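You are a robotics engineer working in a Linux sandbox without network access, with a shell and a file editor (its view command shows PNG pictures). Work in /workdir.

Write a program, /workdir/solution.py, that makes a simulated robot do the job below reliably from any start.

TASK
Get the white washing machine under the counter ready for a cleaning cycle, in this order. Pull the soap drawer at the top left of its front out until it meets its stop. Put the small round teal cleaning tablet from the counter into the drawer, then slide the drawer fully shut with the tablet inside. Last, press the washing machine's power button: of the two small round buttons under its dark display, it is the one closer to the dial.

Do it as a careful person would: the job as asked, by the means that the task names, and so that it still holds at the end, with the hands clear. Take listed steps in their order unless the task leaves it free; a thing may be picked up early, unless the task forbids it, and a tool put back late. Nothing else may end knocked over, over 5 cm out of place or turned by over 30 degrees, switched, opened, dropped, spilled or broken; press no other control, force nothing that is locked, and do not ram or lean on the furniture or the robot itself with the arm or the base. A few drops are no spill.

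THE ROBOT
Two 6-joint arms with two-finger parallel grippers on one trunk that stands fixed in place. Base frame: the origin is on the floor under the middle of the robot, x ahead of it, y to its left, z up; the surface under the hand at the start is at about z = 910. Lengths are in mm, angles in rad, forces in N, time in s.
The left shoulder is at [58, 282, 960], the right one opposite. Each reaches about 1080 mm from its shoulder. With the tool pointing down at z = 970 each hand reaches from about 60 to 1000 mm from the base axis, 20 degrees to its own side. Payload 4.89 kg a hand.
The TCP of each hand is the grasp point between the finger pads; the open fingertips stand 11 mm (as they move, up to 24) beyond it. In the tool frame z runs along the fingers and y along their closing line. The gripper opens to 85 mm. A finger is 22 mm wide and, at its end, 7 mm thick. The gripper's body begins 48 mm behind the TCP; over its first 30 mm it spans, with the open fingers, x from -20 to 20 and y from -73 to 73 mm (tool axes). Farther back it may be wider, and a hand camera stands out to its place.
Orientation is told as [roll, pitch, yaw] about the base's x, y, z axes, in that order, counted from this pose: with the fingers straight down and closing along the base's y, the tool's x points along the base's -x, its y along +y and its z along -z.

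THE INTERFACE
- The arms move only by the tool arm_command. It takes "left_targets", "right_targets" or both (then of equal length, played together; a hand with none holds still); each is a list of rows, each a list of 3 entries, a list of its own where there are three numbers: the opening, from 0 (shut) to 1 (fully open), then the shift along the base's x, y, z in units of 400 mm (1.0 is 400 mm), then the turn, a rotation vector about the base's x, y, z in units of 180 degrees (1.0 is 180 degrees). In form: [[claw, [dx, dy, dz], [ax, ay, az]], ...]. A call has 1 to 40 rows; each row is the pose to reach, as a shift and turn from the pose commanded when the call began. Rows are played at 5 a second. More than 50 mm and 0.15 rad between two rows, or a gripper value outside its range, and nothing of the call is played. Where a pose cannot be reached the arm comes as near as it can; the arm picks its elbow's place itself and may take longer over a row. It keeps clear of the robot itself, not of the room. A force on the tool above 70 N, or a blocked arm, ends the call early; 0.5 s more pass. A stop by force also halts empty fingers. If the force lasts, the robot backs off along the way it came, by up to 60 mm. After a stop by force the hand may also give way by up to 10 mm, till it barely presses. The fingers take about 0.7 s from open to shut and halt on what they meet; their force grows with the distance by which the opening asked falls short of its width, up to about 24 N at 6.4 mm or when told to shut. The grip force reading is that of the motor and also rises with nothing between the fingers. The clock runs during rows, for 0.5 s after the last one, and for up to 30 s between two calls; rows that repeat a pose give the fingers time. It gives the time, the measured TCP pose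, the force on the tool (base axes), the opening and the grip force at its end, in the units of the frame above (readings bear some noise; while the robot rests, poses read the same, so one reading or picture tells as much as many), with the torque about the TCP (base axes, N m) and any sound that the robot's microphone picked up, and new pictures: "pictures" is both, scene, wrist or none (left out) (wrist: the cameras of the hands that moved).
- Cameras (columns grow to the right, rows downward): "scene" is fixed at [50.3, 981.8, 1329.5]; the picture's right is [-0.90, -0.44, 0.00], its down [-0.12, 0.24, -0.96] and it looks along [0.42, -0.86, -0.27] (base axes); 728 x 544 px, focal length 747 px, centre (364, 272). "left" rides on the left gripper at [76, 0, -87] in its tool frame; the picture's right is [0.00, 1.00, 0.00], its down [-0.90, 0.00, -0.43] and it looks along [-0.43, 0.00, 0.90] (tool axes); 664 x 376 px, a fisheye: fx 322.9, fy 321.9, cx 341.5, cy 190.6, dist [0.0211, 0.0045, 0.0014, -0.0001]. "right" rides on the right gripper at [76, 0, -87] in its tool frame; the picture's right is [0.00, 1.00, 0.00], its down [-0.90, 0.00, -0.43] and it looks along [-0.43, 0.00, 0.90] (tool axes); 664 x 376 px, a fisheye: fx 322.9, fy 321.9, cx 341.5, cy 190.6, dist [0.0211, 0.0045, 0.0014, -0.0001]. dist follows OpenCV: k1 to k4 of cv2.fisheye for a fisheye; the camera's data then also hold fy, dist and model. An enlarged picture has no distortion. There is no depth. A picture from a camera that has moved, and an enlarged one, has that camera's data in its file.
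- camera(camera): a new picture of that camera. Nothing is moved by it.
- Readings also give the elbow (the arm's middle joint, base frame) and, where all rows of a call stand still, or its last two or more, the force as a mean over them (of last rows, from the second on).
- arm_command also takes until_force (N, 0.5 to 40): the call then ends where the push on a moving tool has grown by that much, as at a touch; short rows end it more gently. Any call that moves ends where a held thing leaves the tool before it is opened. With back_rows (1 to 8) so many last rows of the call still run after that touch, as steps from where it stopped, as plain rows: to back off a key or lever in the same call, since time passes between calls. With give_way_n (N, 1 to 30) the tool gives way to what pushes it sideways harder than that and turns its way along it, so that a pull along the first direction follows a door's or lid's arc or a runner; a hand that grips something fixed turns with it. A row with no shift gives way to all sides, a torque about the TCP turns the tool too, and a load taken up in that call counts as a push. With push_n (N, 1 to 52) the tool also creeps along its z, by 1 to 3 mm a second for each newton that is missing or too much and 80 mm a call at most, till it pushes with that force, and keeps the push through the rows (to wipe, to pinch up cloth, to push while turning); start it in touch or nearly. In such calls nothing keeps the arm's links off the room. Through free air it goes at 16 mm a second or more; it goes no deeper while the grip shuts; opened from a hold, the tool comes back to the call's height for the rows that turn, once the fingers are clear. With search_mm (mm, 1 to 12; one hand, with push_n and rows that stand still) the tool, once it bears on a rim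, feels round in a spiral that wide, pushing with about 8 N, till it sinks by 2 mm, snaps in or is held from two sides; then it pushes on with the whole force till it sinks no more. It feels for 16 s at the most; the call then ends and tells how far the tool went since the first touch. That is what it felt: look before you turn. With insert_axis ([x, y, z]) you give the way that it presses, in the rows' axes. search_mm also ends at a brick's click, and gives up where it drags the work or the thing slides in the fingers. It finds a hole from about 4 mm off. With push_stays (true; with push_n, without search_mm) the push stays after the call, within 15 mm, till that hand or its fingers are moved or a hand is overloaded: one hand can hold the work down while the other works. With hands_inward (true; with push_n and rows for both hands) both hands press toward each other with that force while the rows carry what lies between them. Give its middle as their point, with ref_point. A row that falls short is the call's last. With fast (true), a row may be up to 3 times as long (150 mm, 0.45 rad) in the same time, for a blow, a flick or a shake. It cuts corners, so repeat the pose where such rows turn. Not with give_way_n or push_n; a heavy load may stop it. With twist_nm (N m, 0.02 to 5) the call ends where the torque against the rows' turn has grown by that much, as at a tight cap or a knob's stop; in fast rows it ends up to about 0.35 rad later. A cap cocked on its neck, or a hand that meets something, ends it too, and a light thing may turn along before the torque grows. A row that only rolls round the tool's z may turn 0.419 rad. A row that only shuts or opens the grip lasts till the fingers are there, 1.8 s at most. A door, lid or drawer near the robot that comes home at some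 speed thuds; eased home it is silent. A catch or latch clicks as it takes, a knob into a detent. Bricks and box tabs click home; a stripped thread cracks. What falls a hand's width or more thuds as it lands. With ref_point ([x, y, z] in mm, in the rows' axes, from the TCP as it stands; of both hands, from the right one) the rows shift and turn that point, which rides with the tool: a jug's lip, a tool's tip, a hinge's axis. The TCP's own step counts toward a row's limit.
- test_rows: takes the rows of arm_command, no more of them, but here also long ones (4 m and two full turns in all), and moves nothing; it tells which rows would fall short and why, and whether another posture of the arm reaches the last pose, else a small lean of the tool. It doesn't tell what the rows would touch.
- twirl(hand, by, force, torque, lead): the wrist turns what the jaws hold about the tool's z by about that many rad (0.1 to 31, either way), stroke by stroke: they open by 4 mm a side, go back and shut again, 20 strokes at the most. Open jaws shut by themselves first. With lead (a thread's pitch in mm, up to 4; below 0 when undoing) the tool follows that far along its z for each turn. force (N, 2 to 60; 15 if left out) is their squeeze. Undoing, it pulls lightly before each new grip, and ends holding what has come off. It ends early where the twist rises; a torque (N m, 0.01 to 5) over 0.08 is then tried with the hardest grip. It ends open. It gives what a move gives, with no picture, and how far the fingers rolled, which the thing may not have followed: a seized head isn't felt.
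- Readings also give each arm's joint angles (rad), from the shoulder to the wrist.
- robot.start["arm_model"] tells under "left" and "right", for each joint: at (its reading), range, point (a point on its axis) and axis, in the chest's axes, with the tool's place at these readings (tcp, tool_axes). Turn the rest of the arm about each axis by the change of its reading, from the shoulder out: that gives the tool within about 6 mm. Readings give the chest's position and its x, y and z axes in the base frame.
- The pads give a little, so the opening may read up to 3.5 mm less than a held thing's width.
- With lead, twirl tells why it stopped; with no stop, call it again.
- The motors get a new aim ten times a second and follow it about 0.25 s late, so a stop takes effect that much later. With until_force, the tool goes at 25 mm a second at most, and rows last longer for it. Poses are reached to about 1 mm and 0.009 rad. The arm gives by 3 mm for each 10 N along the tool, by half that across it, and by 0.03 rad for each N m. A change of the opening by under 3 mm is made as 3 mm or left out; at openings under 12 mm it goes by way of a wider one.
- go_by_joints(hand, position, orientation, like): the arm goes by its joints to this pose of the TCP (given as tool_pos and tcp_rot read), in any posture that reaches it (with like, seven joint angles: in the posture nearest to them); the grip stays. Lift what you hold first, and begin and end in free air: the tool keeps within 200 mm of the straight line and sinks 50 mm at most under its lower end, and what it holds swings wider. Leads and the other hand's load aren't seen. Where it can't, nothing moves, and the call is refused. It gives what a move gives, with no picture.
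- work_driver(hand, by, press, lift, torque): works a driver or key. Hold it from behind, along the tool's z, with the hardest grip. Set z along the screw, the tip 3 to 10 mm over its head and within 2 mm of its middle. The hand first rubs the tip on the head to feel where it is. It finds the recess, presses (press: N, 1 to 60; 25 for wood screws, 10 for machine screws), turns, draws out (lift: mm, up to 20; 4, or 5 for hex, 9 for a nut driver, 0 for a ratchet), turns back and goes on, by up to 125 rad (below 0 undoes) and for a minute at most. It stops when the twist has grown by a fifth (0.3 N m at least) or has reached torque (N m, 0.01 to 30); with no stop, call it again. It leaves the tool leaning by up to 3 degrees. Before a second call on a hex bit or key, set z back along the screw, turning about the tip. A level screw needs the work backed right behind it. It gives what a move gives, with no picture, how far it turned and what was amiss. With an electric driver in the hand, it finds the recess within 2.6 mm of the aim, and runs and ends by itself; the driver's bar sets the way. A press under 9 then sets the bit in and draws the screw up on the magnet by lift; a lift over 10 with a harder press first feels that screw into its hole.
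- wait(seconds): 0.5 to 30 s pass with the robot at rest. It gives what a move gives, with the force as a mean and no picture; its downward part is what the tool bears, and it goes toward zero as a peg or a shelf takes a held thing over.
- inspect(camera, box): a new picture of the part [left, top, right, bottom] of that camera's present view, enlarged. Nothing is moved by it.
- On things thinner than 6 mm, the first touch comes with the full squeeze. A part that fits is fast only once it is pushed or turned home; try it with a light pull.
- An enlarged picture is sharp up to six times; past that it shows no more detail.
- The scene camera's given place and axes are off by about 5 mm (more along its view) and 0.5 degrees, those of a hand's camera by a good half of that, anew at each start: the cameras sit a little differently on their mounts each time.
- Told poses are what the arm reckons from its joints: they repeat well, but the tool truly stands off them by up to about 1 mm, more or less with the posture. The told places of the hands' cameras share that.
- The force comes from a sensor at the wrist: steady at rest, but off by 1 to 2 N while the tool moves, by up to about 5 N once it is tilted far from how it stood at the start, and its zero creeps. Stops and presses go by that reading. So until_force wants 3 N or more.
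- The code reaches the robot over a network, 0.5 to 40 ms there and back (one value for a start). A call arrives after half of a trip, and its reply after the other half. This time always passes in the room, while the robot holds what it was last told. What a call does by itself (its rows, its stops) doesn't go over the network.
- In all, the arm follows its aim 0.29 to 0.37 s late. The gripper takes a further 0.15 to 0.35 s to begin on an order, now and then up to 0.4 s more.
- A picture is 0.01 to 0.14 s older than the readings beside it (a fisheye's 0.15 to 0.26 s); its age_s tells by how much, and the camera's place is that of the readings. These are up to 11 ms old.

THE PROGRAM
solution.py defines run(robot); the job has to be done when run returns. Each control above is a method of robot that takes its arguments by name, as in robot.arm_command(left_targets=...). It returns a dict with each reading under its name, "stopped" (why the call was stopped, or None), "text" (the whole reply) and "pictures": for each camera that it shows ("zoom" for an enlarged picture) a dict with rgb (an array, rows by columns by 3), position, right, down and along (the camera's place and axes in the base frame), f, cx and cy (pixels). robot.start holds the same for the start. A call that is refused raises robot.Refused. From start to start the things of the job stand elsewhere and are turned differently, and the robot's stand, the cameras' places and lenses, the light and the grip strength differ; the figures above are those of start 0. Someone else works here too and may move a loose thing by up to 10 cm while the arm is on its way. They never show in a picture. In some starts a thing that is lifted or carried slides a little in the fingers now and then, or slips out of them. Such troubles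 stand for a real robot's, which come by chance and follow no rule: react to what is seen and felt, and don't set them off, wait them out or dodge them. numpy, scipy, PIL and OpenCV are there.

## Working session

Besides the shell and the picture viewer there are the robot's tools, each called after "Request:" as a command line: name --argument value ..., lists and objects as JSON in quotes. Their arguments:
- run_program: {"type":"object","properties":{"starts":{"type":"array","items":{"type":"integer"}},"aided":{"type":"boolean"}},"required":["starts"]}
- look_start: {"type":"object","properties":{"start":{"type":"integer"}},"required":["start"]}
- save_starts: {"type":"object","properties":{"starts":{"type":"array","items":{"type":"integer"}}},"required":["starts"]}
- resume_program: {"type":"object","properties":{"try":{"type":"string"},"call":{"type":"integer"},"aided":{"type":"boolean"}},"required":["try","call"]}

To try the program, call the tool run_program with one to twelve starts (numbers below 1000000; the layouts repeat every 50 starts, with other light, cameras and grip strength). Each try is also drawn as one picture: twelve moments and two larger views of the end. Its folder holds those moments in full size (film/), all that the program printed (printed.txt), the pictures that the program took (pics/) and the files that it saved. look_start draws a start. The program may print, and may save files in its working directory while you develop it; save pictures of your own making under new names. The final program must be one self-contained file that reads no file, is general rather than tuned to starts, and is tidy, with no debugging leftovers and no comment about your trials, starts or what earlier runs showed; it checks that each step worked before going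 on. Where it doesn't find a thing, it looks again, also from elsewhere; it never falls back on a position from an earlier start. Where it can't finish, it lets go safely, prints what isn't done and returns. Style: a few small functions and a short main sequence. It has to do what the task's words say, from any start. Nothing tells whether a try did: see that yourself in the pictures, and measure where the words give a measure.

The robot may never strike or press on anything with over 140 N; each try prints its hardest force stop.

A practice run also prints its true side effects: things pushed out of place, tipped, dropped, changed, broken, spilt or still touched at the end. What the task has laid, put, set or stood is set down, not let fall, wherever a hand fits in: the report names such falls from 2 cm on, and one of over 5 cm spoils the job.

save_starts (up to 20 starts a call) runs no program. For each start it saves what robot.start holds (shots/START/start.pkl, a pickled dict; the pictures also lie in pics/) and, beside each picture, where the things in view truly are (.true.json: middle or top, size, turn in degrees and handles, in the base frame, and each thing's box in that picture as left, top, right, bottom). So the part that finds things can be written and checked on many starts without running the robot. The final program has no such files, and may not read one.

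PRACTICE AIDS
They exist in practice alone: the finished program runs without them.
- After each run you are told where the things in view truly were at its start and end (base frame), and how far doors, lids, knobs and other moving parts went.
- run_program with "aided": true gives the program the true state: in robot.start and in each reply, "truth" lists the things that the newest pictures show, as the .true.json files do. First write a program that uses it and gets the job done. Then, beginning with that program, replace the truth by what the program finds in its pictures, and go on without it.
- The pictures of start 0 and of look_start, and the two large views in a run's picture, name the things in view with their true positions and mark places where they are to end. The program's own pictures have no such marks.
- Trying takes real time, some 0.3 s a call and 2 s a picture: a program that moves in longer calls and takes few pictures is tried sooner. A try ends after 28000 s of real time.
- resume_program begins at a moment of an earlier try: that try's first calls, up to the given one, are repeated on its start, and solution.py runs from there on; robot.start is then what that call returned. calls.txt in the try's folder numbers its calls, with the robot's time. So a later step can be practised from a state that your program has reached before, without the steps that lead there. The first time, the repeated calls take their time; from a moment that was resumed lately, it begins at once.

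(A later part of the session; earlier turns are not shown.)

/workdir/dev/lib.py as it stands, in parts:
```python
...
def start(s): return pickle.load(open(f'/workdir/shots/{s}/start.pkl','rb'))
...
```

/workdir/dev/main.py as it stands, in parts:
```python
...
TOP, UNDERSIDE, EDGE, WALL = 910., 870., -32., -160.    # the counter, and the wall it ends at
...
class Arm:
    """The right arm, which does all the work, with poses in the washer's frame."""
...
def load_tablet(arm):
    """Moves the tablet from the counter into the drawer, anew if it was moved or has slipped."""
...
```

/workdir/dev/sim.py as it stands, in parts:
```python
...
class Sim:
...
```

```bash
cd /workdir; cat dev/main.py | sed -n 420,860p
```

```text
        centre = view.eye + (points.mean(0) - view.eye) * 2 * DISPLAY_HALF[0] / length
        fit = least_squares(misses, [*(centre - DISPLAY), 0, 0], loss="soft_l1", x_scale=[1, 1, 1, 0.005, 0.2])
        if np.abs(fit.fun).mean() < 0.8 and abs(fit.x[2]) < 15:
            return upright(fit.x[:3] * [1, 1, 0], fit.x[3])
    return None


def see_rings(view, places, radius, count):
    """The middles of the clearest round outlines of that radius in a grid of 0.5 mm; fewer if there aren't so many."""
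    light = cv2.GaussianBlur(np.log(np.nan_to_num(view.colours(places).mean(-1)) + 0.05), (0, 0), 1.2)
    slope = np.gradient(light, axis=0) + 1j * np.gradient(light, axis=1)
    span = np.arange(-radius - 2, radius + 2.1, 0.5)
    spokes = span[:, None] + 1j * span
    ring = np.abs(np.abs(spokes) - radius) < 1
    edges = slope ** 2 / (np.abs(slope) ** 2 + 0.008 ** 2)
    fit, found = fftconvolve(edges, ring * np.exp(-2j * np.angle(spokes)), "same").real / ring.sum(), []
    while len(found) < count and fit.max() > 0.3:
        found.append(places[np.unravel_index(fit.argmax(), fit.shape)])
        fit[np.linalg.norm(places - found[-1], axis=-1) < 3 * radius] = 0
    return found


def see_power_button(view):
    """Of the two buttons under the display, the one that is closer to the dial; None if they aren't all seen."""
    buttons = see_rings(view, grid(np.arange(290, 485, 0.5), FRONT - 4, np.arange(734, 785, 0.5)), 8.5, 2)
    dials = see_rings(view, grid(np.arange(135, 300, 0.5), FRONT - 22, np.arange(735, 820, 0.5)), 21., 1)
    if len(buttons) < 2 or not dials:
        return None
    return min(buttons, key=lambda button: np.linalg.norm(button - dials[0]))


def display_lit(view):
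    light = view.colours(grid(DISPLAY[0] + np.arange(-35, 35.), FRONT, DISPLAY[2] + np.arange(-9, 9.))).mean(-1)
    return (light > 0.55).mean() > 0.05


def see_tablet(view, places):
    """The middle of a small teal patch that stands alone in a grid of 1 mm; None if there is none."""
    wood = view.rgb[woodiness(view.rgb) > 0.9]
    balance = [1, 0.75, 0.47] / np.median(wood, 0) if len(wood) > 2000 else 1
    hue, saturation, value = hsv(view.colours(places) * balance)
    green = (hue > 110) & (hue < 200) & (saturation > 0.22)
    teal, other = green * np.clip(1.8 - np.abs(hue - 176) / 13, 0, 1), 1. * (~green & (value > 0))
    apart = np.hypot(*np.mgrid[-26:27, -26:27])
    disc, ring = apart < 8, np.abs(apart - 23) < 3
    fit = fftconvolve(teal, disc / disc.sum(), "same") * fftconvolve(other, ring / ring.sum(), "same")
    if fit.max() < 0.6:
        return None
    middle = places[np.unravel_index(fit.argmax(), fit.shape)]
    for _ in range(3):
        weights = teal * (np.linalg.norm(places - middle, axis=-1) < 17)
        middle = np.tensordot(weights, places, 2) / weights.sum()
    return middle


def on_counter(near=(300, 260), reach=(490, 320)):
    """A grid of places where the tablet may lie."""
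    xs, ys = (np.arange(middle - half, middle + half) for middle, half in zip(near, reach))
    return grid(xs, ys, TOP + TABLET_HEIGHT / 2)


def map_room(views, spot):
    """A function that tells how far points are from the things round the tablet; below 0 inside them.

    Something may stand wherever no view looks through to the wood, but not on the flannel's side.
    """
    corner, layers = np.array([WALL - 21, EDGE - 10, TOP + 1]), []
    for height in np.arange(TOP + 1, TOP + 62, 3):
        places = grid(np.arange(corner[0], 520, 3), np.arange(corner[1], 500, 3), height)
        x, y, eye = places[..., 0], places[..., 1], views[-1].eye
        behind = eye + (places - eye) * (spot[2] - eye[2]) / (height - eye[2])
        free = np.linalg.norm(behind - spot, axis=-1) < 17
        free |= (y < 0) & (x > WALL) | (x > CLUTTER[1, 0] - 10) & (y < 300)
        for view in views:
            free |= woodiness(view.colours(places)) > 0.6
        layers.append(cv2.morphologyEx(np.uint8(free), cv2.MORPH_CLOSE, np.ones((3, 3))) > 0)
    free = np.pad(np.stack(layers, -1), [(0, 0), (0, 0), (0, 30)], constant_values=True)
    gaps = 3 * np.where(free, distance_transform_edt(free) - 0.5, 0.5 - distance_transform_edt(~free))
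    return lambda points: map_coordinates(gaps, np.moveaxis(points - corner, -1, 0) / 3, order=1, mode="nearest")


# Planning

def hand_outline(opening):
    """Points on the gripper and its camera, in the tool's frame."""
    backs, half = np.arange(0, 121, 5.), opening / 2
    spans = np.interp(backs, [0, 30, 51, 96, 120], [half + 7, half + 9, half + 31, 67, 38])
    widths = np.interp(backs, [30, 44, 90, 120], [11, 20, 20, 38])
    fingers = [[x * width, y * span, TIP - back] for back, *sizes in zip(backs, spans, widths)
               for width, span in ((11, sizes[0]), (sizes[1], 0.6 * sizes[0])) for x in (-1, 1) for y in (-1, 1)]
    return np.array(fingers + [[x, y, z] for x in (-30, 30, 60, 95) for y in (-25, 0, 25) for z in (-80, -115)])


def raised(tool):
    """The pose from which the hand comes down along its fingers, from above all the loose things."""
    return shifted(backed(tool, -110 / tool[2, 2]), 8 * Z)


def best_way(arm, ways, opening, room, least):
    """The roomiest and most upright of the ways (lists of poses); None if none leaves the hand `least` mm."""
    outline, best = hand_outline(opening), (-np.inf, None)
    for way in ways:
        if np.isnan(arm.solve(way)).any():
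            continue
        poses = np.array([way[0], *lines(way, 12)])
        joints, points = arm.solve(poses), np.vstack([carried(tool, outline) for tool in poses])
        gap, lean = room(points).min(), np.degrees(np.arccos(np.clip(-way[0][2, 2], -1, 1)))
        merit = (min(gap, 20) + 15 * min(joints[:, 2].min(), 0.4) - 0.5 * abs(joints[0, 5] - 2)
                 - lean * (0.3 if way[0][2, 0] >= 0 else 0.45))
        if (gap > least and merit > best[0] and box_gap(points, 0, FURNITURE[FURNITURE[:, 1, 2] > TOP]) > 5
                and arm.clearance(joints, True, room).min() > 3 and arm.clearance(joints[0])[0] > 0):
            best = merit, way
    return best[1]


def plan_grasp(arm, spot, room):
    """The way down to a grasp of the tablet, with the pads' lowest part across its middle; None if there is none."""
    ways = []
    for lean, heading, roll in itertools.product((0, 8, 16, 24, 30, 36, 42, 48), range(0, 360, 10), (0, 180)):
        short = np.interp(lean, [0, 8, 45], [0, 10, 0]) * upright([0, 0, 0], np.radians(heading))[:3, 0]
        grasp = edge_at(leaning(spot, lean, heading, roll), [*spot[:2], TOP + 1] - short, -Z)
        ways.append([raised(grasp), grasp])
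    return best_way(arm, ways, SPREAD, room, 4)


def plan_slide(arm, spot, room):
    """The way on which a fingertip slides the tablet to a place where it can be grasped; None if there is none."""
    presses = [edge_at(leaning(spot, *angles), spot + TABLET_HEIGHT / 2 * Z, -Z)
               for angles in itertools.product((0, 12, 24, 33, 42, 48), range(0, 360, 10), range(0, 360, 90))]
    shoulder = carried(np.linalg.inv(arm.frame), arm.shoulder)
    ends = spot + grid(*[np.arange(-120, 121, 20)] * 2, 0).reshape(-1, 3)
    passing = room(np.linspace(spot, ends, 20)[2:])
    cost = (0.5 * np.linalg.norm(ends - shoulder, axis=1) + 0.3 * np.linalg.norm(ends - spot, axis=1)
            - np.minimum(passing[-1], 60))
    usable = (passing.min(0) > 10) & (ends[:, 1] > EDGE + 35) & (np.linalg.norm(ends - spot, axis=1) > 30)
    ends = ends[usable][cost[usable].argsort()][:12]
    for least in (4, -5):
        for end in ends:
            ways = [[raised(press), press, *shifted(np.array([press, raised(press)]), end - spot)] for press in presses]
            way = best_way(arm, ways, 0, room, least)
            if way and (least < 0 or plan_grasp(arm, end, room)):
                return way
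    return None


def plan_carry(arm, goal, room):
    """Poses that lead to `goal` over the bare counter, so that a slipping tablet falls into no cup or tub."""
    stops = shifted(goal, grid(np.arange(-40, 361, 40), np.arange(20, 381, 40), TOP + 120).reshape(-1, 3) - goal[:3, 3])
    stops = np.array([goal, arm.tool, *stops[arm.clearance(arm.solve(stops)) > 32]])
    places = stops[:, :3, 3] * [1, 1, 0] + (TOP + 55) * Z
    risks = np.clip(30 - room(np.linspace(places[:, None], places, 41)[1::2]), 0, 30).mean(0)
    costs = np.linalg.norm(places[:, None] - places, axis=-1) * (1 + risks / 3) + 50
    following, path = dijkstra(costs, indices=0, return_predecessors=True)[1], [1]
    while path[-1]:
        path.append(following[path[-1]])
    return stops[path[1:]]


def way_into_tray(arm):
    """Poses that thread the hand between the counter's edge and the drawer's front, into the wide compartment."""
    zs, xs, ys = np.transpose([[990, 70, 10], [980, 50, -45], [920, 10, -72], [865, -25, -90], [825, -45, -111],
                               [790, -45, -106], [779, -45, -103], [770, -45, -97], [764, -45, -89], [752, -45, -81]])
    for lowest in TRAY_FLOOR + np.arange(-4, 30, 2):
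        for lean in range(14, 26):
            slope, corner = np.tan(np.radians(lean)), PAD[0] * np.sin(np.radians(lean))
            tips = [[np.interp(-z, -zs, xs) - max(TRAY_RIM - z, 0) * slope / 2, np.interp(-z, -zs, ys), z + corner]
                    for z in [*zs[zs > lowest], lowest]]
            way = [leaning(np.array(tip), lean, 180) for tip in tips]
            if arm.clearance(arm.solve(lines(way, 12)), close=True).min() > 3:
                return way
    raise Trouble("the hand cannot reach into the drawer")


def hover(arm, spot, distance):
    """Points the open hand at a spot of the counter, the camera as nearly above it as is easy."""
    poses = np.array([backed(leaning(np.array([*spot[:2], TOP]), *angles), distance)
                      for angles in itertools.product(range(0, 60, 10), range(0, 360, 15), (0, 180))])
    joints = arm.solve(poses)
    aside = np.linalg.norm((poses @ [76, 0, -87, 1])[:, :2] - spot[:2], axis=1)
    cost = aside + 25 * np.abs(joints - arm.joints).max(1) - 100 * np.minimum(joints[:, 2], 0.5)
    usable = np.flatnonzero(arm.clearance(joints) > 25)
    if len(usable):
        arm.opening = 85.
        arm.travel(poses[usable[cost[usable].argmin()]])
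    return len(usable) > 0


# The steps

def look_at_panel(arm, see, what):
    """Looks at the control panel, from one place after another, until `see` finds its thing."""
    arm.opening = 85.
    for place in ([300, -215, 900], [360, -200, 915], [250, -230, 885]):
        arm.travel(pose(place, [-0.2, 1, -1], -Z))
        found = see(arm.look([[x, FRONT, z] for x in (130, 510) for z in (720, 835)]))
        if found is not None:
            return found
    raise Trouble(f"{what} is not to be seen")


def make_room(arm):
    """Draws the left hand back toward its shoulder, out of the right arm's way."""
    heading = arm.state["left_joint angles"][0]
    shifts = np.linspace(0, 150 / 400, 9)[1:, None] * [-np.cos(heading), np.sin(heading), 0]
    if arm.call("arm_command", left_targets=[[1, shift, [0, 0, 0]] for shift in shifts.tolist()])["stopped"]:
        raise Trouble("the left hand met something")


def find_washer(arm):
    """Sets the frame: roughly from the first pictures, then from close by."""
    views = [View(picture) for picture in arm.state["pictures"].values()]
    frame = see_washer(views)
    for turn in (1.2, -2.4):
        if frame is None:
            arm.move(arm.tool @ upright([0, 0, 0], turn))
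            views.append(arm.look())
            frame = see_washer(views)
    if frame is None:
        raise Trouble("no washing machine is in sight")
    arm.frame, arm.obstacles = frame, [CLUTTER, DOUBT]
    make_room(arm)
    for along in (320, 240, 360):
        arm.travel(pose([along, -240, 920], [-0.2, 1, -1], -Z))
        better = see_display(arm.look())
        if better is not None:
            arm.frame, arm.obstacles = arm.frame @ better, [CLUTTER]
            break
    arm.frame = arm.frame @ look_at_panel(arm, see_display, "the display")


def take_handle(arm):
    """Feels for the drawer's front with a fingertip and takes the handle; returns the TCP's y at the touch."""
    if not arm.move(at_handle(-20), step=3, until_force=5):
        raise Trouble("the drawer's front is not where it was seen")
    touch = arm.tool[1, 3]
    arm.move(at_handle(HANDLE[1] - touch + 4))
    arm.grip(0)
    if not arm.holds:
        raise Trouble("the fingers did not close on the handle")
    return touch


def open_drawer(arm):
    """Pulls the drawer off its catch, then gently on to its stop."""
    arm.opening = 45.
    arm.travel(at_handle(60))
    arm.move(at_handle(25))
    arm.frame = shifted(arm.frame, (take_handle(arm) - HANDLE[1]) * arm.frame[:3, 1])
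    for out, force in ((35, 40), (TRAVEL + 28, 12), (TRAVEL + 28, 20), (TRAVEL + 28, 40)):
        if not arm.holds:
            arm.grip(45)
            take_handle(arm)
        arm.move(shifted(arm.tool, (HANDLE[1] - out - arm.tool[1, 3]) * Y), step=5, until_force=force, give_way_n=5)
        if arm.holds and arm.tool[1, 3] < HANDLE[1] - TRAVEL:
            break
    else:
        raise Trouble("the drawer did not come out to its stop")
    askew = (arm.tool[0, 3] - HANDLE[0]) / TRAVEL      # the runner tells the frame's turn better than the pictures
    arm.frame = arm.frame @ upright(HANDLE, askew) @ upright(-HANDLE, 0)
    arm.move(shifted(arm.tool, -1.5 * Y))
    arm.grip(45)
    arm.move(shifted(arm.tool, 20 * X - 45 * Y))
    arm.obstacles = [CLUTTER, OPEN_DRAWER]


def find_tablet(arm):
    """Looks over the counter, from one place after another; returns the tablet's place or None, and views of it."""
    stations = [([110, 280], 240), ([-30, 90], 240), ([400, 200], 240), ([170, 80], 240), ([-30, 280], 200),
                ([260, 340], 200)]
    for station in stations:
        if hover(arm, *station):
            wide = arm.look()
            spot = see_tablet(wide, on_counter())
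            if spot is not None and hover(arm, spot, 170):
                close = arm.look()
                spot = see_tablet(close, on_counter(spot, (130, 130)))
                if spot is not None:
                    return spot, [wide, close]
    return None, []


def come_down(arm, way, spot):
    """Goes down a way to the tablet until the fingertips touch; returns the rest of it, None if it failed."""
    arm.travel(way[0])
    seen = see_tablet(arm.look(), on_counter(spot, (45, 45)))
    if seen is None or np.linalg.norm(seen - spot) > 10:
        return None
    way = shifted(np.array(way), seen - spot)
    if not arm.move(backed(way[1], 12), step=12, until_force=8):
        arm.move(shifted(way[1], 3 * Z), shifted(way[1], -8 * Z), step=1.5, until_force=4)
    if arm.tool[2, 3] > way[1][2, 3] + 6:
        arm.move(way[0], step=12)
        return None
    return shifted(way[1:], (arm.tool[2, 3] - way[1][2, 3]) * Z)


def slide_tablet(arm, spot, room):
    """Slides a tablet that is hemmed in or too far off into the open, under a fingertip."""
    way = plan_slide(arm, spot, room)
    if way is None:
        raise Trouble("the fingers have no room at the tablet")
    arm.opening = 0.
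    rest = come_down(arm, way, spot)
    if rest is not None:
        arm.move(*shifted(rest[:2], -3 * Z), step=4)
        arm.move(shifted(rest[1], 6 * Z), way[-1], step=12)


def pick_tablet(arm, spot, way):
    """One try at taking the tablet, given up if it has moved; tells whether it is in the hand."""
    arm.opening = SPREAD
    rest = come_down(arm, way, spot)
    if rest is None:
        return False
    arm.move(shifted(rest[0], 2.5 * Z))
    seen = see_tablet(arm.look(), on_counter(spot, (45, 45)))
    if seen is not None and np.linalg.norm((seen - spot)[:2] - (rest[0] - way[1])[:2, 3]) < 6:
        arm.grip(0)
    return not arm.move(shifted(arm.tool, 4 * Z), way[0], step=12) and arm.holds


def lay_tablet(arm, way, room):
    """Carries the tablet into the drawer, sets it down and comes up again."""
    for stop in plan_carry(arm, way[0], room):
        arm.travel(stop)
    if not arm.move(*way[1:5], step=25):
        arm.move(*way[5:], step=3, until_force=5)
    if arm.holds and arm.tool[2, 3] < TRAY_FLOOR + TIP + 30:
        arm.move(shifted(arm.tool, 1.5 * Z))
        arm.grip(28)
    arm.move(*[p for p in way[:2:-1] if p[2, 3] > arm.tool[2, 3] + 3], way[2], step=6, until_force=10)
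    if arm.holds:
        raise Trouble("the hand did not get down into the drawer")


def lies_in_drawer(arm, way):
    """Looks into one compartment after another; tells whether the tablet is there."""
    tray = grid(np.arange(-100, 110.), np.arange(-175, 20.), TRAY_FLOOR + TABLET_HEIGHT / 2)
    for aside in (0, 60, 110):
        arm.travel(shifted(way[2], aside * X))
        if see_tablet(arm.look(), tray) is not None:
            return True
    return False


def load_tablet(arm):
    """Moves the tablet from the counter into the drawer, anew if it was moved or has slipped."""
    way = way_into_tray(arm)
    for _ in range(10):
        try:
            spot, views = find_tablet(arm)
            if spot is None:
                if lies_in_drawer(arm, way):
                    return
                raise Trouble("the tablet is not to be seen")
            room = map_room(views, spot)
            down = plan_grasp(arm, spot, room)
            if down is None:
                slide_tablet(arm, spot, room)
            elif pick_tablet(arm, spot, down):
                lay_tablet(arm, way, room)
                if lies_in_drawer(arm, way):
                    return
        except Halted:
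            arm.play([arm.tool] * 4)
            if arm.holds:
                raise
    raise Trouble("the tablet could not be brought into the drawer")


def shut_drawer(arm):
    """Pushes the drawer home with a fingertip, as far in as it was felt to be at first."""
    arm.opening = 45.
    arm.travel(at_handle(TRAVEL + 45))
    arm.move(at_handle(TRAVEL + 15))
    for force in (15, 25, 40):
        if arm.move(at_handle(-18), step=6, until_force=force) and arm.tool[1, 3] > HANDLE[1] - 1.5:
            break
    else:
        raise Trouble("the drawer does not go fully shut")
    arm.move(shifted(arm.tool, 20 * X - 55 * Y))
    arm.obstacles = [CLUTTER]


def press_power(arm):
    """Presses the button with the foremost corner of the shut fingers, harder each time, until the display lights."""
    for force in (8, 20, 38):
        button = look_at_panel(arm, see_power_button, "the power button")
        press = edge_at(pose(button, [-0.19, 0.89, -0.43], -Z), [*button[:2], BUTTON_HEIGHT + 1], Y)
        arm.opening = 0.
        arm.travel(shifted(press, -50 * Y))
        arm.move(shifted(press, -15 * Y))
        arm.move(shifted(press, 22 * Y), step=1.5, until_force=force)
        arm.move(shifted(press, -50 * Y))
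        if look_at_panel(arm, display_lit, "the display"):
            return
    raise Trouble("the display stays dark")


def let_go(arm):
    """Sets down what the hand carries, opens the fingers and draws back."""
    if arm.holds and arm.tool[2, 2] < -0.5:
        arm.move(shifted(arm.tool, (TRAY_FLOOR - arm.tool[2, 3]) * Z), step=4, until_force=5)
    if arm.holds:
        arm.grip(arm.state["right_opening"] + 10)
    arm.move(backed(arm.tool, 40), step=4, until_force=8)


def run(robot):
    arm = Arm(robot)
    steps = [("find the washing machine", find_washer), ("pull the soap drawer out", open_drawer),
             ("put the tablet into the drawer", load_tablet), ("shut the drawer", shut_drawer),
             ("press the power button", press_power)]
    for number, (_, step) in enumerate(steps):
        try:
            step(arm)
        except Trouble as trouble:
            print(f"Stopped, as {trouble}. Not done: {', '.join(name for name, _ in steps[number:])}.")
            return let_go(arm)
    print("The tablet is in the shut drawer and the washing machine is switched on.")
```

```bash
cd /workdir; cat dev/sim.py; cat dev/fake.py; cat dev/dbg.py; cat dev/sm.py
```

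```text
"kinematic stand-in for load_tablet"
import sys,time,traceback,collections,multiprocessing as mp
from main import *;import main,lib,fake,w3
P0=lib.load('../runs/016_start243/pics/020_right.png');MASK=(P0['rgb'].max(-1)<70)&(np.arange(376)[:,None]>225)
MASK=cv2.morphologyEx(np.uint8(MASK),cv2.MORPH_CLOSE,np.ones((25,25)))>0
u,v=np.meshgrid(np.arange(664)+.5,np.arange(376)+.5);a,b=(u-P0['cx'])/P0['f'],(v-P0['cy'])/P0['fy'];r=np.hypot(a,b);t=r.copy()
for _ in range(8): t=r/np.polyval([*P0['dist'][::-1],1],t*t)
RAYS=np.float32(np.stack([a/r*np.sin(t),b/r*np.sin(t),np.cos(t)],-1))
CAM=np.array([[0,1,0],[-.903,0,-.43],[-.43,0,.903]]).T
def gap(S,P):
    z=P[...,2]-TOP;rr=np.hypot(*(P[...,:2]-S.cup).T).T-np.interp(z,[0,60],[25,32]);g=np.where(z>60,np.hypot(np.maximum(rr,0),z-60),rr)
    o=np.abs(P[...,:2]-S.tub)-[82,62]+(np.clip(50-z,0,50)/10)[...,None];o=np.concatenate([o,z[...,None]-50],-1)
    return np.minimum(g,np.linalg.norm(np.maximum(o,0),axis=-1)+np.minimum(o.max(-1),0))
class Sim:
    class Refused(Exception): pass
    def __init__(S,n):
        R=S.R=np.random.default_rng(n);S.s=s=int(R.choice([0,0,0,8,2,42,4,11,14,17,20,38,21,24,30,40,39]));S.start=lib.start(s);S.F=lib.frame(s)
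        if R.random()<.55: S.tub=np.array([10,228.]);S.cup=np.array([150,R.uniform(130,370)])
        else: S.tub=np.array([R.uniform(-55,65),128]);S.cup=S.tub+[140,100]
        S.tab=None;S.held=False;S.done=False;S.ev=[];S.min=99;S.rows=0;S.moved=R.random()<.4;S.op=85
        S.arm=arm=Arm(S);arm.frame=S.F;make_room(arm);arm.obstacles=[CLUTTER,OPEN_DRAWER];S.sh=carried(np.linalg.inv(S.F),arm.shoulder)
        S.place(lambda:R.uniform([-110,-12],[360,340]),1045,25);S.t0=S.tab.copy();w3.tele(arm,shifted(at_handle(245),20*X))
    def place(S,f,reach,g):
        while True:
            p=np.array([*f(),913.5])
            if gap(S,p)>g and np.linalg.norm(p-S.sh)<reach and p[0]>-135 and -15<p[1]<410 and np.hypot(p[0]+50,p[1]-445)>70: S.tab=p;return
    def camera(S,camera):
        T=S.arm.tool;eye=carried(T,[76,0,-87]);A=T[:3,:3]@CAM;d=RAYS@np.float32(A.T);dz=np.minimum(d[...,2],-1e-3)
        at=lambda z:np.float32(eye[:2])+d[...,:2]*((z-eye[2])/dz)[...,None]
        im=np.full((376,664,3),150,np.uint8);p=at(910);x,y=p[...,0],p[...,1]
        if S.done: im[np.linalg.norm(at(743)-S.tab[:2],axis=-1)<11]=(20,110,102)
        im[(x>WALL)&(y>EDGE)&(y<570)]=(170,127,80);im[(x>295)&(x<560)&(y>-10)&(y<255)]=(30,80,140)
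        if not(S.done or S.held):
            for z in (910,913.5,917): im[np.linalg.norm(at(z)-S.tab[:2],axis=-1)<11]=(20,110,102)
        for z in [*range(910,971,6),*range(985,1135,20)]:
            p=at(z)
            if z<=970: im[np.linalg.norm(p-S.cup,axis=-1)<25+(z-910)*7/60]=(30,60,150)
            if z<=964: im[(np.abs(p-S.tub)<np.array([77,57])+(z-910)/10).all(-1)]=(70,130,100)
            im[np.linalg.norm(p-[-50,445],axis=-1)<42]=(200,90,110)
            if z<1102: im[(np.abs(p-[330,490])<[130,43]).all(-1)]=(50,50,50)
        if S.op>80: im[MASK]=20
        B=S.F[:3,:3]@A
        return {'pictures':{'right':dict(P0,rgb=im,position=carried(S.F,eye),right=B[:,0],down=B[:,1],along=B[:,2])}}
    def arm_command(S,right_targets=None,until_force=None,left_targets=None):
        if left_targets: return w3.park(S.arm,left_targets)
        arm=S.arm;T0=last=arm.tool;A=S.F[:3,:3];stop=None;assert 0<len(right_targets)<=40
        if until_force==4 and S.moved: S.moved=False;o=S.tab[:2];S.place(lambda:o+S.R.uniform(40,100)*unit(S.R.normal(size=2)),1100,22);S.ev.append('moved')
        for o,d,r in right_targets:
            T=shifted(T0,np.array(d)*400@A);T[:3,:3]=Rotation.from_rotvec(np.array(r)*np.pi@A).as_matrix()@T0[:3,:3];S.op=o*85;S.rows+=1
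            assert np.linalg.norm((T-last)[:3,3])<=50 and Rotation.from_matrix(T[:3,:3]@last[:3,:3].T).magnitude()<=.15
            J=arm.solve(T)
            if np.isnan(J).any(): S.ev.append('IK');continue
            if np.abs(J[0]-arm.joints).max()>.6: S.ev.append('jump')
            low=edge_at(T,[0,0,0],-Z);low=T[:3,3]-low[:3,3];on=S.op==0 and not S.held and np.linalg.norm((low-S.tab)[:2])<11
            if on and low[2]<917 and not until_force: S.tab=S.tab+(T-last)[:3,3]*[1,1,0]*S.R.uniform(.75,1)
            w3.tele(arm,T);last=T
            _,c,rr=skeleton(arm.shoulder,1,J);c=carried(np.linalg.inv(S.F),c[0])
            S.min=min(S.min,gap(S,carried(T,hand_outline(20 if S.held else S.op))).min(),(gap(S,c[:-7])-rr[:-7]).min())
            if arm.clearance(J,True)[0]<0: S.ev.append('hit%s'%T[:3,3].round())
            if until_force and (T-T0)[2,3]<0 and low[2]<(915 if on else 908.5 if low[1]>EDGE else 740): stop='touch';break
        if S.op==0 and np.linalg.norm(carried(last,[0,0,TIP])-S.tab)<14 and np.linalg.norm((last-T0)[:3,3])<.01: S.held=True
        if S.op>0 and S.held: S.held=False;S.done=True;S.tab=carried(last,[0,0,TIP])
        return {'stopped':stop,'right_opening':20 if S.held else S.op}
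def one(n):
    S=Sim(n);t=time.process_time();_s=main.slide_tablet
    main.slide_tablet=lambda *a:(S.ev.append('slide'),_s(*a))
    try: load_tablet(S.arm);r='ok'
    except Trouble as e: r=str(e)
    except Exception: r=traceback.format_exc()[-400:]
    main.slide_tablet=_s
    return n,r,S.s,S.t0[:2].round().tolist(),S.tab[:2].round().tolist(),S.tub.round().tolist(),S.cup.round().tolist(),dict(collections.Counter(S.ev)),round(float(S.min),1),S.rows,round(time.process_time()-t)
if __name__=='__main__':
    ns=range(int(sys.argv[1]),int(sys.argv[2])) if sys.argv[1]!='l' else [int(a) for a in sys.argv[2:]]
    with mp.Pool() as p: out=p.map(one,ns,1)
    for o in out:
        if o[1]!='ok' or o[8]<1 or set(o[7])-{'slide','moved'} or o[7].get('slide',0)>2 or sys.argv[1]=='l': print(*o)
    print(len(out),'ok',sum(o[1]=='ok' for o in out),'slid',sum('slide' in o[7] for o in out),'cpu',np.mean([o[-1] for o in out]),max(o[-1] for o in out))
import sys;sys.path.insert(0,'/workdir/dev')
from lib import start,frame,truth
import numpy as np
class Fake:
    def __init__(s,n): s.start=start(n)
def teleport(arm,T):
    from scipy.spatial.transform import Rotation
    q=arm.solve(T)[0];B=arm.cell.frame@T;st=arm.cell.state
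    st[arm.name+'_joint angles']=np.insert(q,2,0);st[arm.name+'_tool_pos']=B[:3,3]
    st[arm.name+'_tcp_rot']=Rotation.from_matrix(B[:3,:3]@np.diag([-1,1,-1.])).as_euler('xyz')


# ---- development logging
import sys as _sys, time as _time
_log = open("log.txt", "w")
def _say(*a):
    print(*a, file=_log, flush=True)
def _wrap(name):
    f = globals()[name]
    def g(*a, **k):
        t = _time.process_time(); r = f(*a, **k)
        s = r
        if name == "see_display" and r is not None: s = (r[:2, 3].round(1), round(np.degrees(np.arctan2(r[1, 0], r[0, 0])), 2))
        if name in ("plan_grasp", "plan_slide") and r is not None: s = (r[1][:3, 3].round(1), r[1][:3, 2].round(2), a[0].solve(r[1]).round(2), (r[-1] - r[0])[:2, 3].round())
        if name == "plan_carry": s = r[:, :2, 3].round().tolist()
        if name == "see_tablet" and r is not None: s = r.round(1)
        _say(" ", name, s, f"{_time.process_time() - t:.1f}s")
        return r
    globals()[name] = g
for _n in ("see_display", "see_tablet", "see_power_button", "display_lit", "plan_grasp", "plan_slide", "plan_carry", "pick_tablet", "lies_in_drawer"): _wrap(_n)
_call = Arm.call
def _logged(self, control, **k):
    r = _call(self, control, **k)
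    if "left_targets" in k:
        _say("  left", r["left_tool_pos"], r["stopped"], [l[:160] for l in r["text"].split("\n") if "reach" in l or "press" in l])
    elif control == "arm_command":
        fr = _sys._getframe(1)
        while fr.f_code.co_name in ("play", "move", "grip", "travel"): last = fr.f_code.co_name; fr = fr.f_back
        extra = [l[:160] for l in r["text"].split("\n") if not l.startswith(("left", "right_", "right joints", "chest", "clock", "stopped"))]
        _say(f"{r['clock']:.0f}", fr.f_code.co_name, len(k["right_targets"]), self.tool[:3, 3].round(1), "F", (np.array(r["right_force"]) @ self.frame[:3, :3]).round(0), "o", r["right_opening"], *([f"g{r['right_grasp_force']}"] if fr.f_code.co_name == "take_handle" and self.opening == 0 else []),
             (r["stopped"] or "").replace("the force on the tool changed by as much as was asked", "TOUCH").split("; the commanded")[0][11:200], *extra)
    else:
        _say("  pic", control, "frame", self.frame[:2, 3].round(1), round(np.degrees(np.arctan2(self.frame[1, 0], self.frame[0, 0])), 2))
    return r
Arm.call = _logged
import sys,re,glob,numpy as np,lib
for d in sorted(glob.glob(f'/workdir/runs/{sys.argv[1]}_start*')):
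    s=int(re.search(r'start(\d+)',d)[1]);L=open(d+'/log.txt').read().split('\n');F=lib.frame(s);out=[];fr=None
    for i,l in enumerate(L):
        w=l.split()
        if not w: continue
        nums=lambda t:[float(x) for x in re.findall(r'-?\d+\.?\d*',t)]
        if w[0]=='pic':
            n=nums(l)
            if any('open_drawer' in x for x in L[:i]) and fr is None:
                fr=n;e=(np.array(n[:2])-F[:2,3])@F[:2,:2];out.append(f"err({e[0]:.1f},{e[1]:.1f},{n[2]-np.degrees(np.arctan2(F[1,0],F[0,0])):.1f}°)")
        elif w[0]=='see_tablet': n=nums(l);out.append('t-' if 'None' in l else f"t({n[0]:.0f},{n[1]:.0f})")
        elif w[0] in('plan_grasp','plan_slide'):
            n=nums(l.replace('float64',''))
            out.append(w[0][5]+('-' if 'None' in l else f"[lean {np.degrees(np.arccos(-n[5])):.0f} h {np.degrees(np.arctan2(n[4],n[3])):.0f} el {n[8]}]"))
        elif w[0] in('pick_tablet','lies_in_drawer','display_lit'):
            if w[1]!='True': out.append(w[0]+'='+w[1])
        elif w[0]=='plan_carry': out.append('via'+str(l.count('[')-2))
        elif w[0]=='see_power_button': out.append('btn'+(str(nums(l)[0:3:2]) if 'None' not in l else '-'))
        elif w[0]=='see_display':
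            if 'None' in l: out.append('disp-')
        elif w[0].isdigit() and ('row' in l or 'heard' in l):
            p=nums(l[l.index('['):l.index(']')]);t=re.sub(r'row \d+ \(right hand\): ','',l.split(' o ')[1]).replace('TOUCH','').replace('heard: ','').split(None,1)
            out.append(f"{w[1][:4]}@{p[0]:.0f},{p[1]:.0f},{p[2]:.0f}"+(':'+t[1].strip()[:60] if len(t)>1 else ''))
    print(s,' '.join(out),'|',open(d+'/printed.txt').read().strip()[:30])
```

```bash
cd /workdir/dev; export OMP_NUM_THREADS=1 OPENBLAS_NUM_THREADS=1; cat > y1.py <<'E'
from sim import *
for n in (0,1,2):
    S=Sim(n);S.done=True;S.tab=np.array([20,-90,743.]);S.moved=False
    _f=main.find_tablet
    def g(a):
        r=_f(a);print(' found',None if r[0] is None else r[0].round());return r
    main.find_tablet=g
    try: load_tablet(S.arm);print('ok',S.ev)
    except Trouble as e: print(e,S.ev)
    main.find_tablet=_f
E
timeout 500 python3 y1.py
```

```text
 found [ 36. -71. 914.]
 found [ 36. -71. 914.]
 found [ 36. -71. 914.]
 found [ 36. -71. 914.]
 found [ 36. -71. 914.]
 found [ 36. -71. 914.]
 found [ 36. -71. 914.]
 found [ 36. -71. 914.]
 found [ 36. -71. 914.]
 found [ 36. -71. 914.]
the tablet could not be brought into the drawer []
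 found [ 27. -70. 914.]
 found [ 27. -70. 914.]
 found [ 27. -70. 914.]
 found [ 27. -70. 914.]
 found [ 27. -70. 914.]
 found [ 27. -70. 914.]
 found [ 27. -70. 914.]
 found [ 27. -70. 914.]
 found [ 27. -70. 914.]
 found [ 27. -70. 914.]
the tablet could not be brought into the drawer []
 found [ 36. -71. 914.]
 found [ 36. -71. 914.]
 found [ 36. -71. 914.]
 found [ 36. -71. 914.]
 found [ 36. -71. 914.]
 found [ 36. -71. 914.]
 found [ 36. -71. 914.]
 found [ 36. -71. 914.]
 found [ 36. -71. 914.]
 found [ 36. -71. 914.]
the tablet could not be brought into the drawer []
```

```bash
cd /workdir/dev; export OMP_NUM_THREADS=1 OPENBLAS_NUM_THREADS=1; python3 - <<'E'
s=open('main.py').read()
old="""                if spot is not None:
                    return spot, [wide, close]"""
new="""                if spot is not None and spot[1] > EDGE:
                    return spot, [wide, close]"""
assert old in s
open('main.py','w').write(s.replace(old,new))
E
timeout 500 python3 y1.py; cp main.py main_v4.py; cd ..; cat dev/main.py dev/dbg.py > solution.py
```

```text
 found None
ok []
 found NoneTraceback (most recent call last):
  File "/workdir/dev/y1.py", line 8, in <module>
    try: load_tablet(S.arm);print('ok',S.ev)
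         ~~~~~~~~~~~^^^^^^^
  File "/workdir/dev/main.py", line 773, in load_tablet
    if lies_in_drawer(arm, way):
       ~~~~~~~~~~~~~~^^^^^^^^^^
  File "/workdir/dev/main.py", line 760, in lies_in_drawer
    arm.travel(shifted(way[2], aside * X))
    ~~~~~~~~~~^^^^^^^^^^^^^^^^^^^^^^^^^^^^
  File "/workdir/dev/main.py", line 284, in travel
    stopped = self.play([*poses[1:], *line(poses[-1], goal)])
  File "/workdir/dev/main.py", line 268, in play
    stopped = self.call("arm_command", right_targets=rows, **options)["stopped"]
              ~~~~~~~~~^^^^^^^^^^^^^^^^^^^^^^^^^^^^^^^^^^^^^^^^^^^^^^
  File "/workdir/dev/main.py", line 175, in call
    reply = getattr(self.robot, control)(**arguments)
  File "/workdir/dev/sim.py", line 50, in arm_command
    assert np.linalg.norm((T-last)[:3,3])<=50 and Rotation.from_matrix(T[:3,:3]@last[:3,:3].T).magnitude()<=.15
           ^^^^^^^^^^^^^^^^^^^^^^^^^^^^^^^^^^^^^^^^^^^^^^^^^^^^^^^^^^^^^^^^^^^^^^^^^^^^^^^^^^^^^^^^^^^^^^^^^^^^
AssertionError
```

Request:
run_program --starts '[410]'

```text
start 410: the program ran to its end; ended at 115 s after 52 calls; force stops 0; side effects: none; picture: runs/024_start410/film.png
truly, at the start (base frame, mm): washing machine soap drawer middle [907.0, -121.0, 770.0], slid to 0.0 (shut 0.0, open 200.0); cleaning tablet middle [696.0, -170.0, 913.0], turned 122.0 degrees; washing machine power button middle [611.0, -299.0, 760.0], slid to -0.0 (shut 0.0, open 2.0); duster middle [545.0, 33.0, 1317.0], its own corners [[462.0, 93.0, 1228.0], [592.0, -39.0, 1233.0], [629.0, -15.0, 1221.0], [489.0, 103.0, 1228.0]], 18% lying open; baby bib middle [339.0, 239.0, 1356.0], its own corners [[279.0, 278.0, 1318.0], [376.0, 185.0, 1310.0], [410.0, 195.0, 1343.0], [299.0, 304.0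, 1333.0]], 25% lying open; flannel middle [623.0, -440.0, 913.0], its own corners [[598.0, -251.0, 913.0], [438.0, -457.0, 913.0], [644.0, -620.0, 913.0], [804.0, -415.0, 913.0]], 100% lying open; hand towel middle [577.0, 342.0, 1368.0], its own corners [[451.0, 450.0, 1238.0], [670.0, 235.0, 1215.0], [702.0, 233.0, 1243.0], [479.0, 454.0, 1219.0]], 11% lying open; wool sock middle [314.0, 432.0, 1393.0], its own corners [[259.0, 470.0, 1379.0], [360.0, 381.0, 1323.0], [350.0, 421.0, 1364.0], [300.0, 472.0, 1354.0]], 24% lying open; washing machine start button middle [537.0, -374.0, 760.0], slid to -0.0 (shut 0.0, open 2.0)
truly, at the end (base frame, mm): washing machine soap drawer middle [907.0, -121.0, 770.0], slid to -0.0 (shut 0.0, open 200.0); washing machine power button middle [611.0, -299.0, 760.0], slid to -0.0 (shut 0.0, open 2.0); baby bib middle [339.0, 239.0, 1356.0], its own corners [[279.0, 278.0, 1318.0], [376.0, 185.0, 1310.0], [410.0, 195.0, 1343.0], [299.0, 304.0, 1333.0]], 25% lying open; washing machine program dial middle [715.0, -184.0, 776.0], turned to 0.0 degrees (shut 0.0, open 315.0); wool sock middle [314.0, 432.0, 1393.0], its own corners [[259.0, 470.0, 1379.0], [360.0, 381.0, 1323.0], [350.0, 421.0, 1364.0], [300.0, 472.0, 1354.0]], 24% lying open; washing machine start button middle [537.0, -374.0, 760.0], slid to -0.0 (shut 0.0, open 2.0); duster middle [545.0, 33.0, 1317.0], its own corners [[462.0, 93.0, 1228.0], [592.0, -39.0, 1233.0], [629.0, -15.0, 1221.0], [489.0, 103.0, 1228.0]], 18% lying open; flannel middle [623.0, -440.0, 913.0], its own corners [[598.0, -251.0, 913.0], [438.0, -457.0, 913.0], [644.0, -620.0, 913.0], [804.0, -415.0, 913.0]], 100% lying open; hand towel middle [577.0, 342.0, 1368.0], its own corners [[451.0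, 450.0, 1238.0], [670.0, 235.0, 1215.0], [702.0, 233.0, 1243.0], [479.0, 454.0, 1219.0]], 11% lying open; capsule tub middle [895.0, -165.0, 935.0], turned -135.0 degrees; laundry pod middle [890.0, -210.0, 924.0], turned -135.0 degrees
truly, parts that move: washing machine soap drawer slides from 0 (shut) to 200 (open) mm: 0 at the start, 0 to 200 on the way, -0 at the end; washing machine power button slides from 0 (shut) to 2 (open) mm: -0 at the start, -0 to 1.6 on the way, -0 at the end; washing machine start button slides from 0 (shut) to 2 (open) mm: -0 at the start, -0 to -0 on the way, -0 at the end; washing machine program dial turns from 0 (shut) to 315 (open) degrees: 0 at the start, 0 to 0 on the way, 0 at the end; washing machine door turns from 0 (shut) to 130 (open) degrees: 0 at the start, 0 to 0 on the way, 0 at the end; radio volume knob turns from 0 (shut) to 270 (open) degrees: 0 at the start, 0 to 0 on the way, 0 at the end; radio tuning knob turns from 0 (shut) to 270 (open) degrees: 0 at the start, 0 to 0 on the way, 0 at the end; tumble dryer water tank slides from 0 (shut) to 200 (open) mm: 0 at the start, 0 to 0 on the way, 0 at the end
The tablet is in the shut drawer and the washing machine is switched on.
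```

```bash
cd /workdir/dev; export OMP_NUM_THREADS=1 OPENBLAS_NUM_THREADS=1; python3 sm.py 024; cat > y2.py <<'E'
from sim import *
np.set_printoptions(suppress=True,precision=2,linewidth=150)
S=Sim(1);S.done=True;S.tab=np.array([20,-90,743.]);S.moved=False
_r=Arm.route
def r(self,goal):
    w=_r(self,goal);S.w=w;S.j0=self.joints;return w
Arm.route=r
try: load_tablet(S.arm);print('ok',S.ev)
except AssertionError as e:
    print(S.ev,S.s);print(S.j0);print(S.w[::2])
E
timeout 500 python3 y2.py
```

```text
410 take@41,-13,758 open@46,-209,756 err(-3.9,-0.1,-0.1°) t- t(190,-11) t(192,-10) g[lean 0 h 0 el 1.46] t(190,-10) come@190,-10,933 t(191,-10) via0 lay_@-48,-80,768 t(-54,-79) shut@42,-4,758:click btn[341.5, 759.0] pres@340,-4,761:click | The tablet is in the shut draw
['IK'] 14
[-0.25  0.62  0.93  1.89  1.49  2.91]
[[-0.2   0.63  0.92  1.88  1.49  2.92]
 [-0.12  0.64  0.91  1.86  1.48  2.94]
 [-0.03  0.65  0.9   1.84  1.48  2.96]
 [ 0.05  0.66  0.89  1.82  1.48  2.98]
 [ 0.09  0.69  0.86  1.84  1.48  2.94]
 [ 0.13  0.72  0.84  1.87  1.47  2.9 ]
 [ 0.17  0.76  0.81  1.89  1.47  2.86]
 [ 0.21  0.79  0.79  1.92  1.47  2.82]
 [ 0.24  0.83  0.77  1.94  1.47  2.78]
 [ 0.27  0.87  0.79  1.94  1.46  2.73]
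 [ 0.3   0.91  0.81  1.94  1.46  2.67]]
```

```bash
cd /workdir/dev; python3 -c "
import lib
m=lib.start(0)['arm_model']['right']
print(m.keys() if hasattr(m,'keys') else type(m))
for j in (m['joints'] if 'joints' in m else m): print(j['range'])
"
```

```text
dict_keys(['at', 'range', 'point', 'axis', 'slides', 'tcp', 'tool_axes'])Traceback (most recent call last):
  File "<string>", line 5, in <module>
    for j in (m['joints'] if 'joints' in m else m): print(j['range'])
                                                          ~^^^^^^^^^
TypeError: string indices must be integers, not 'str'
```

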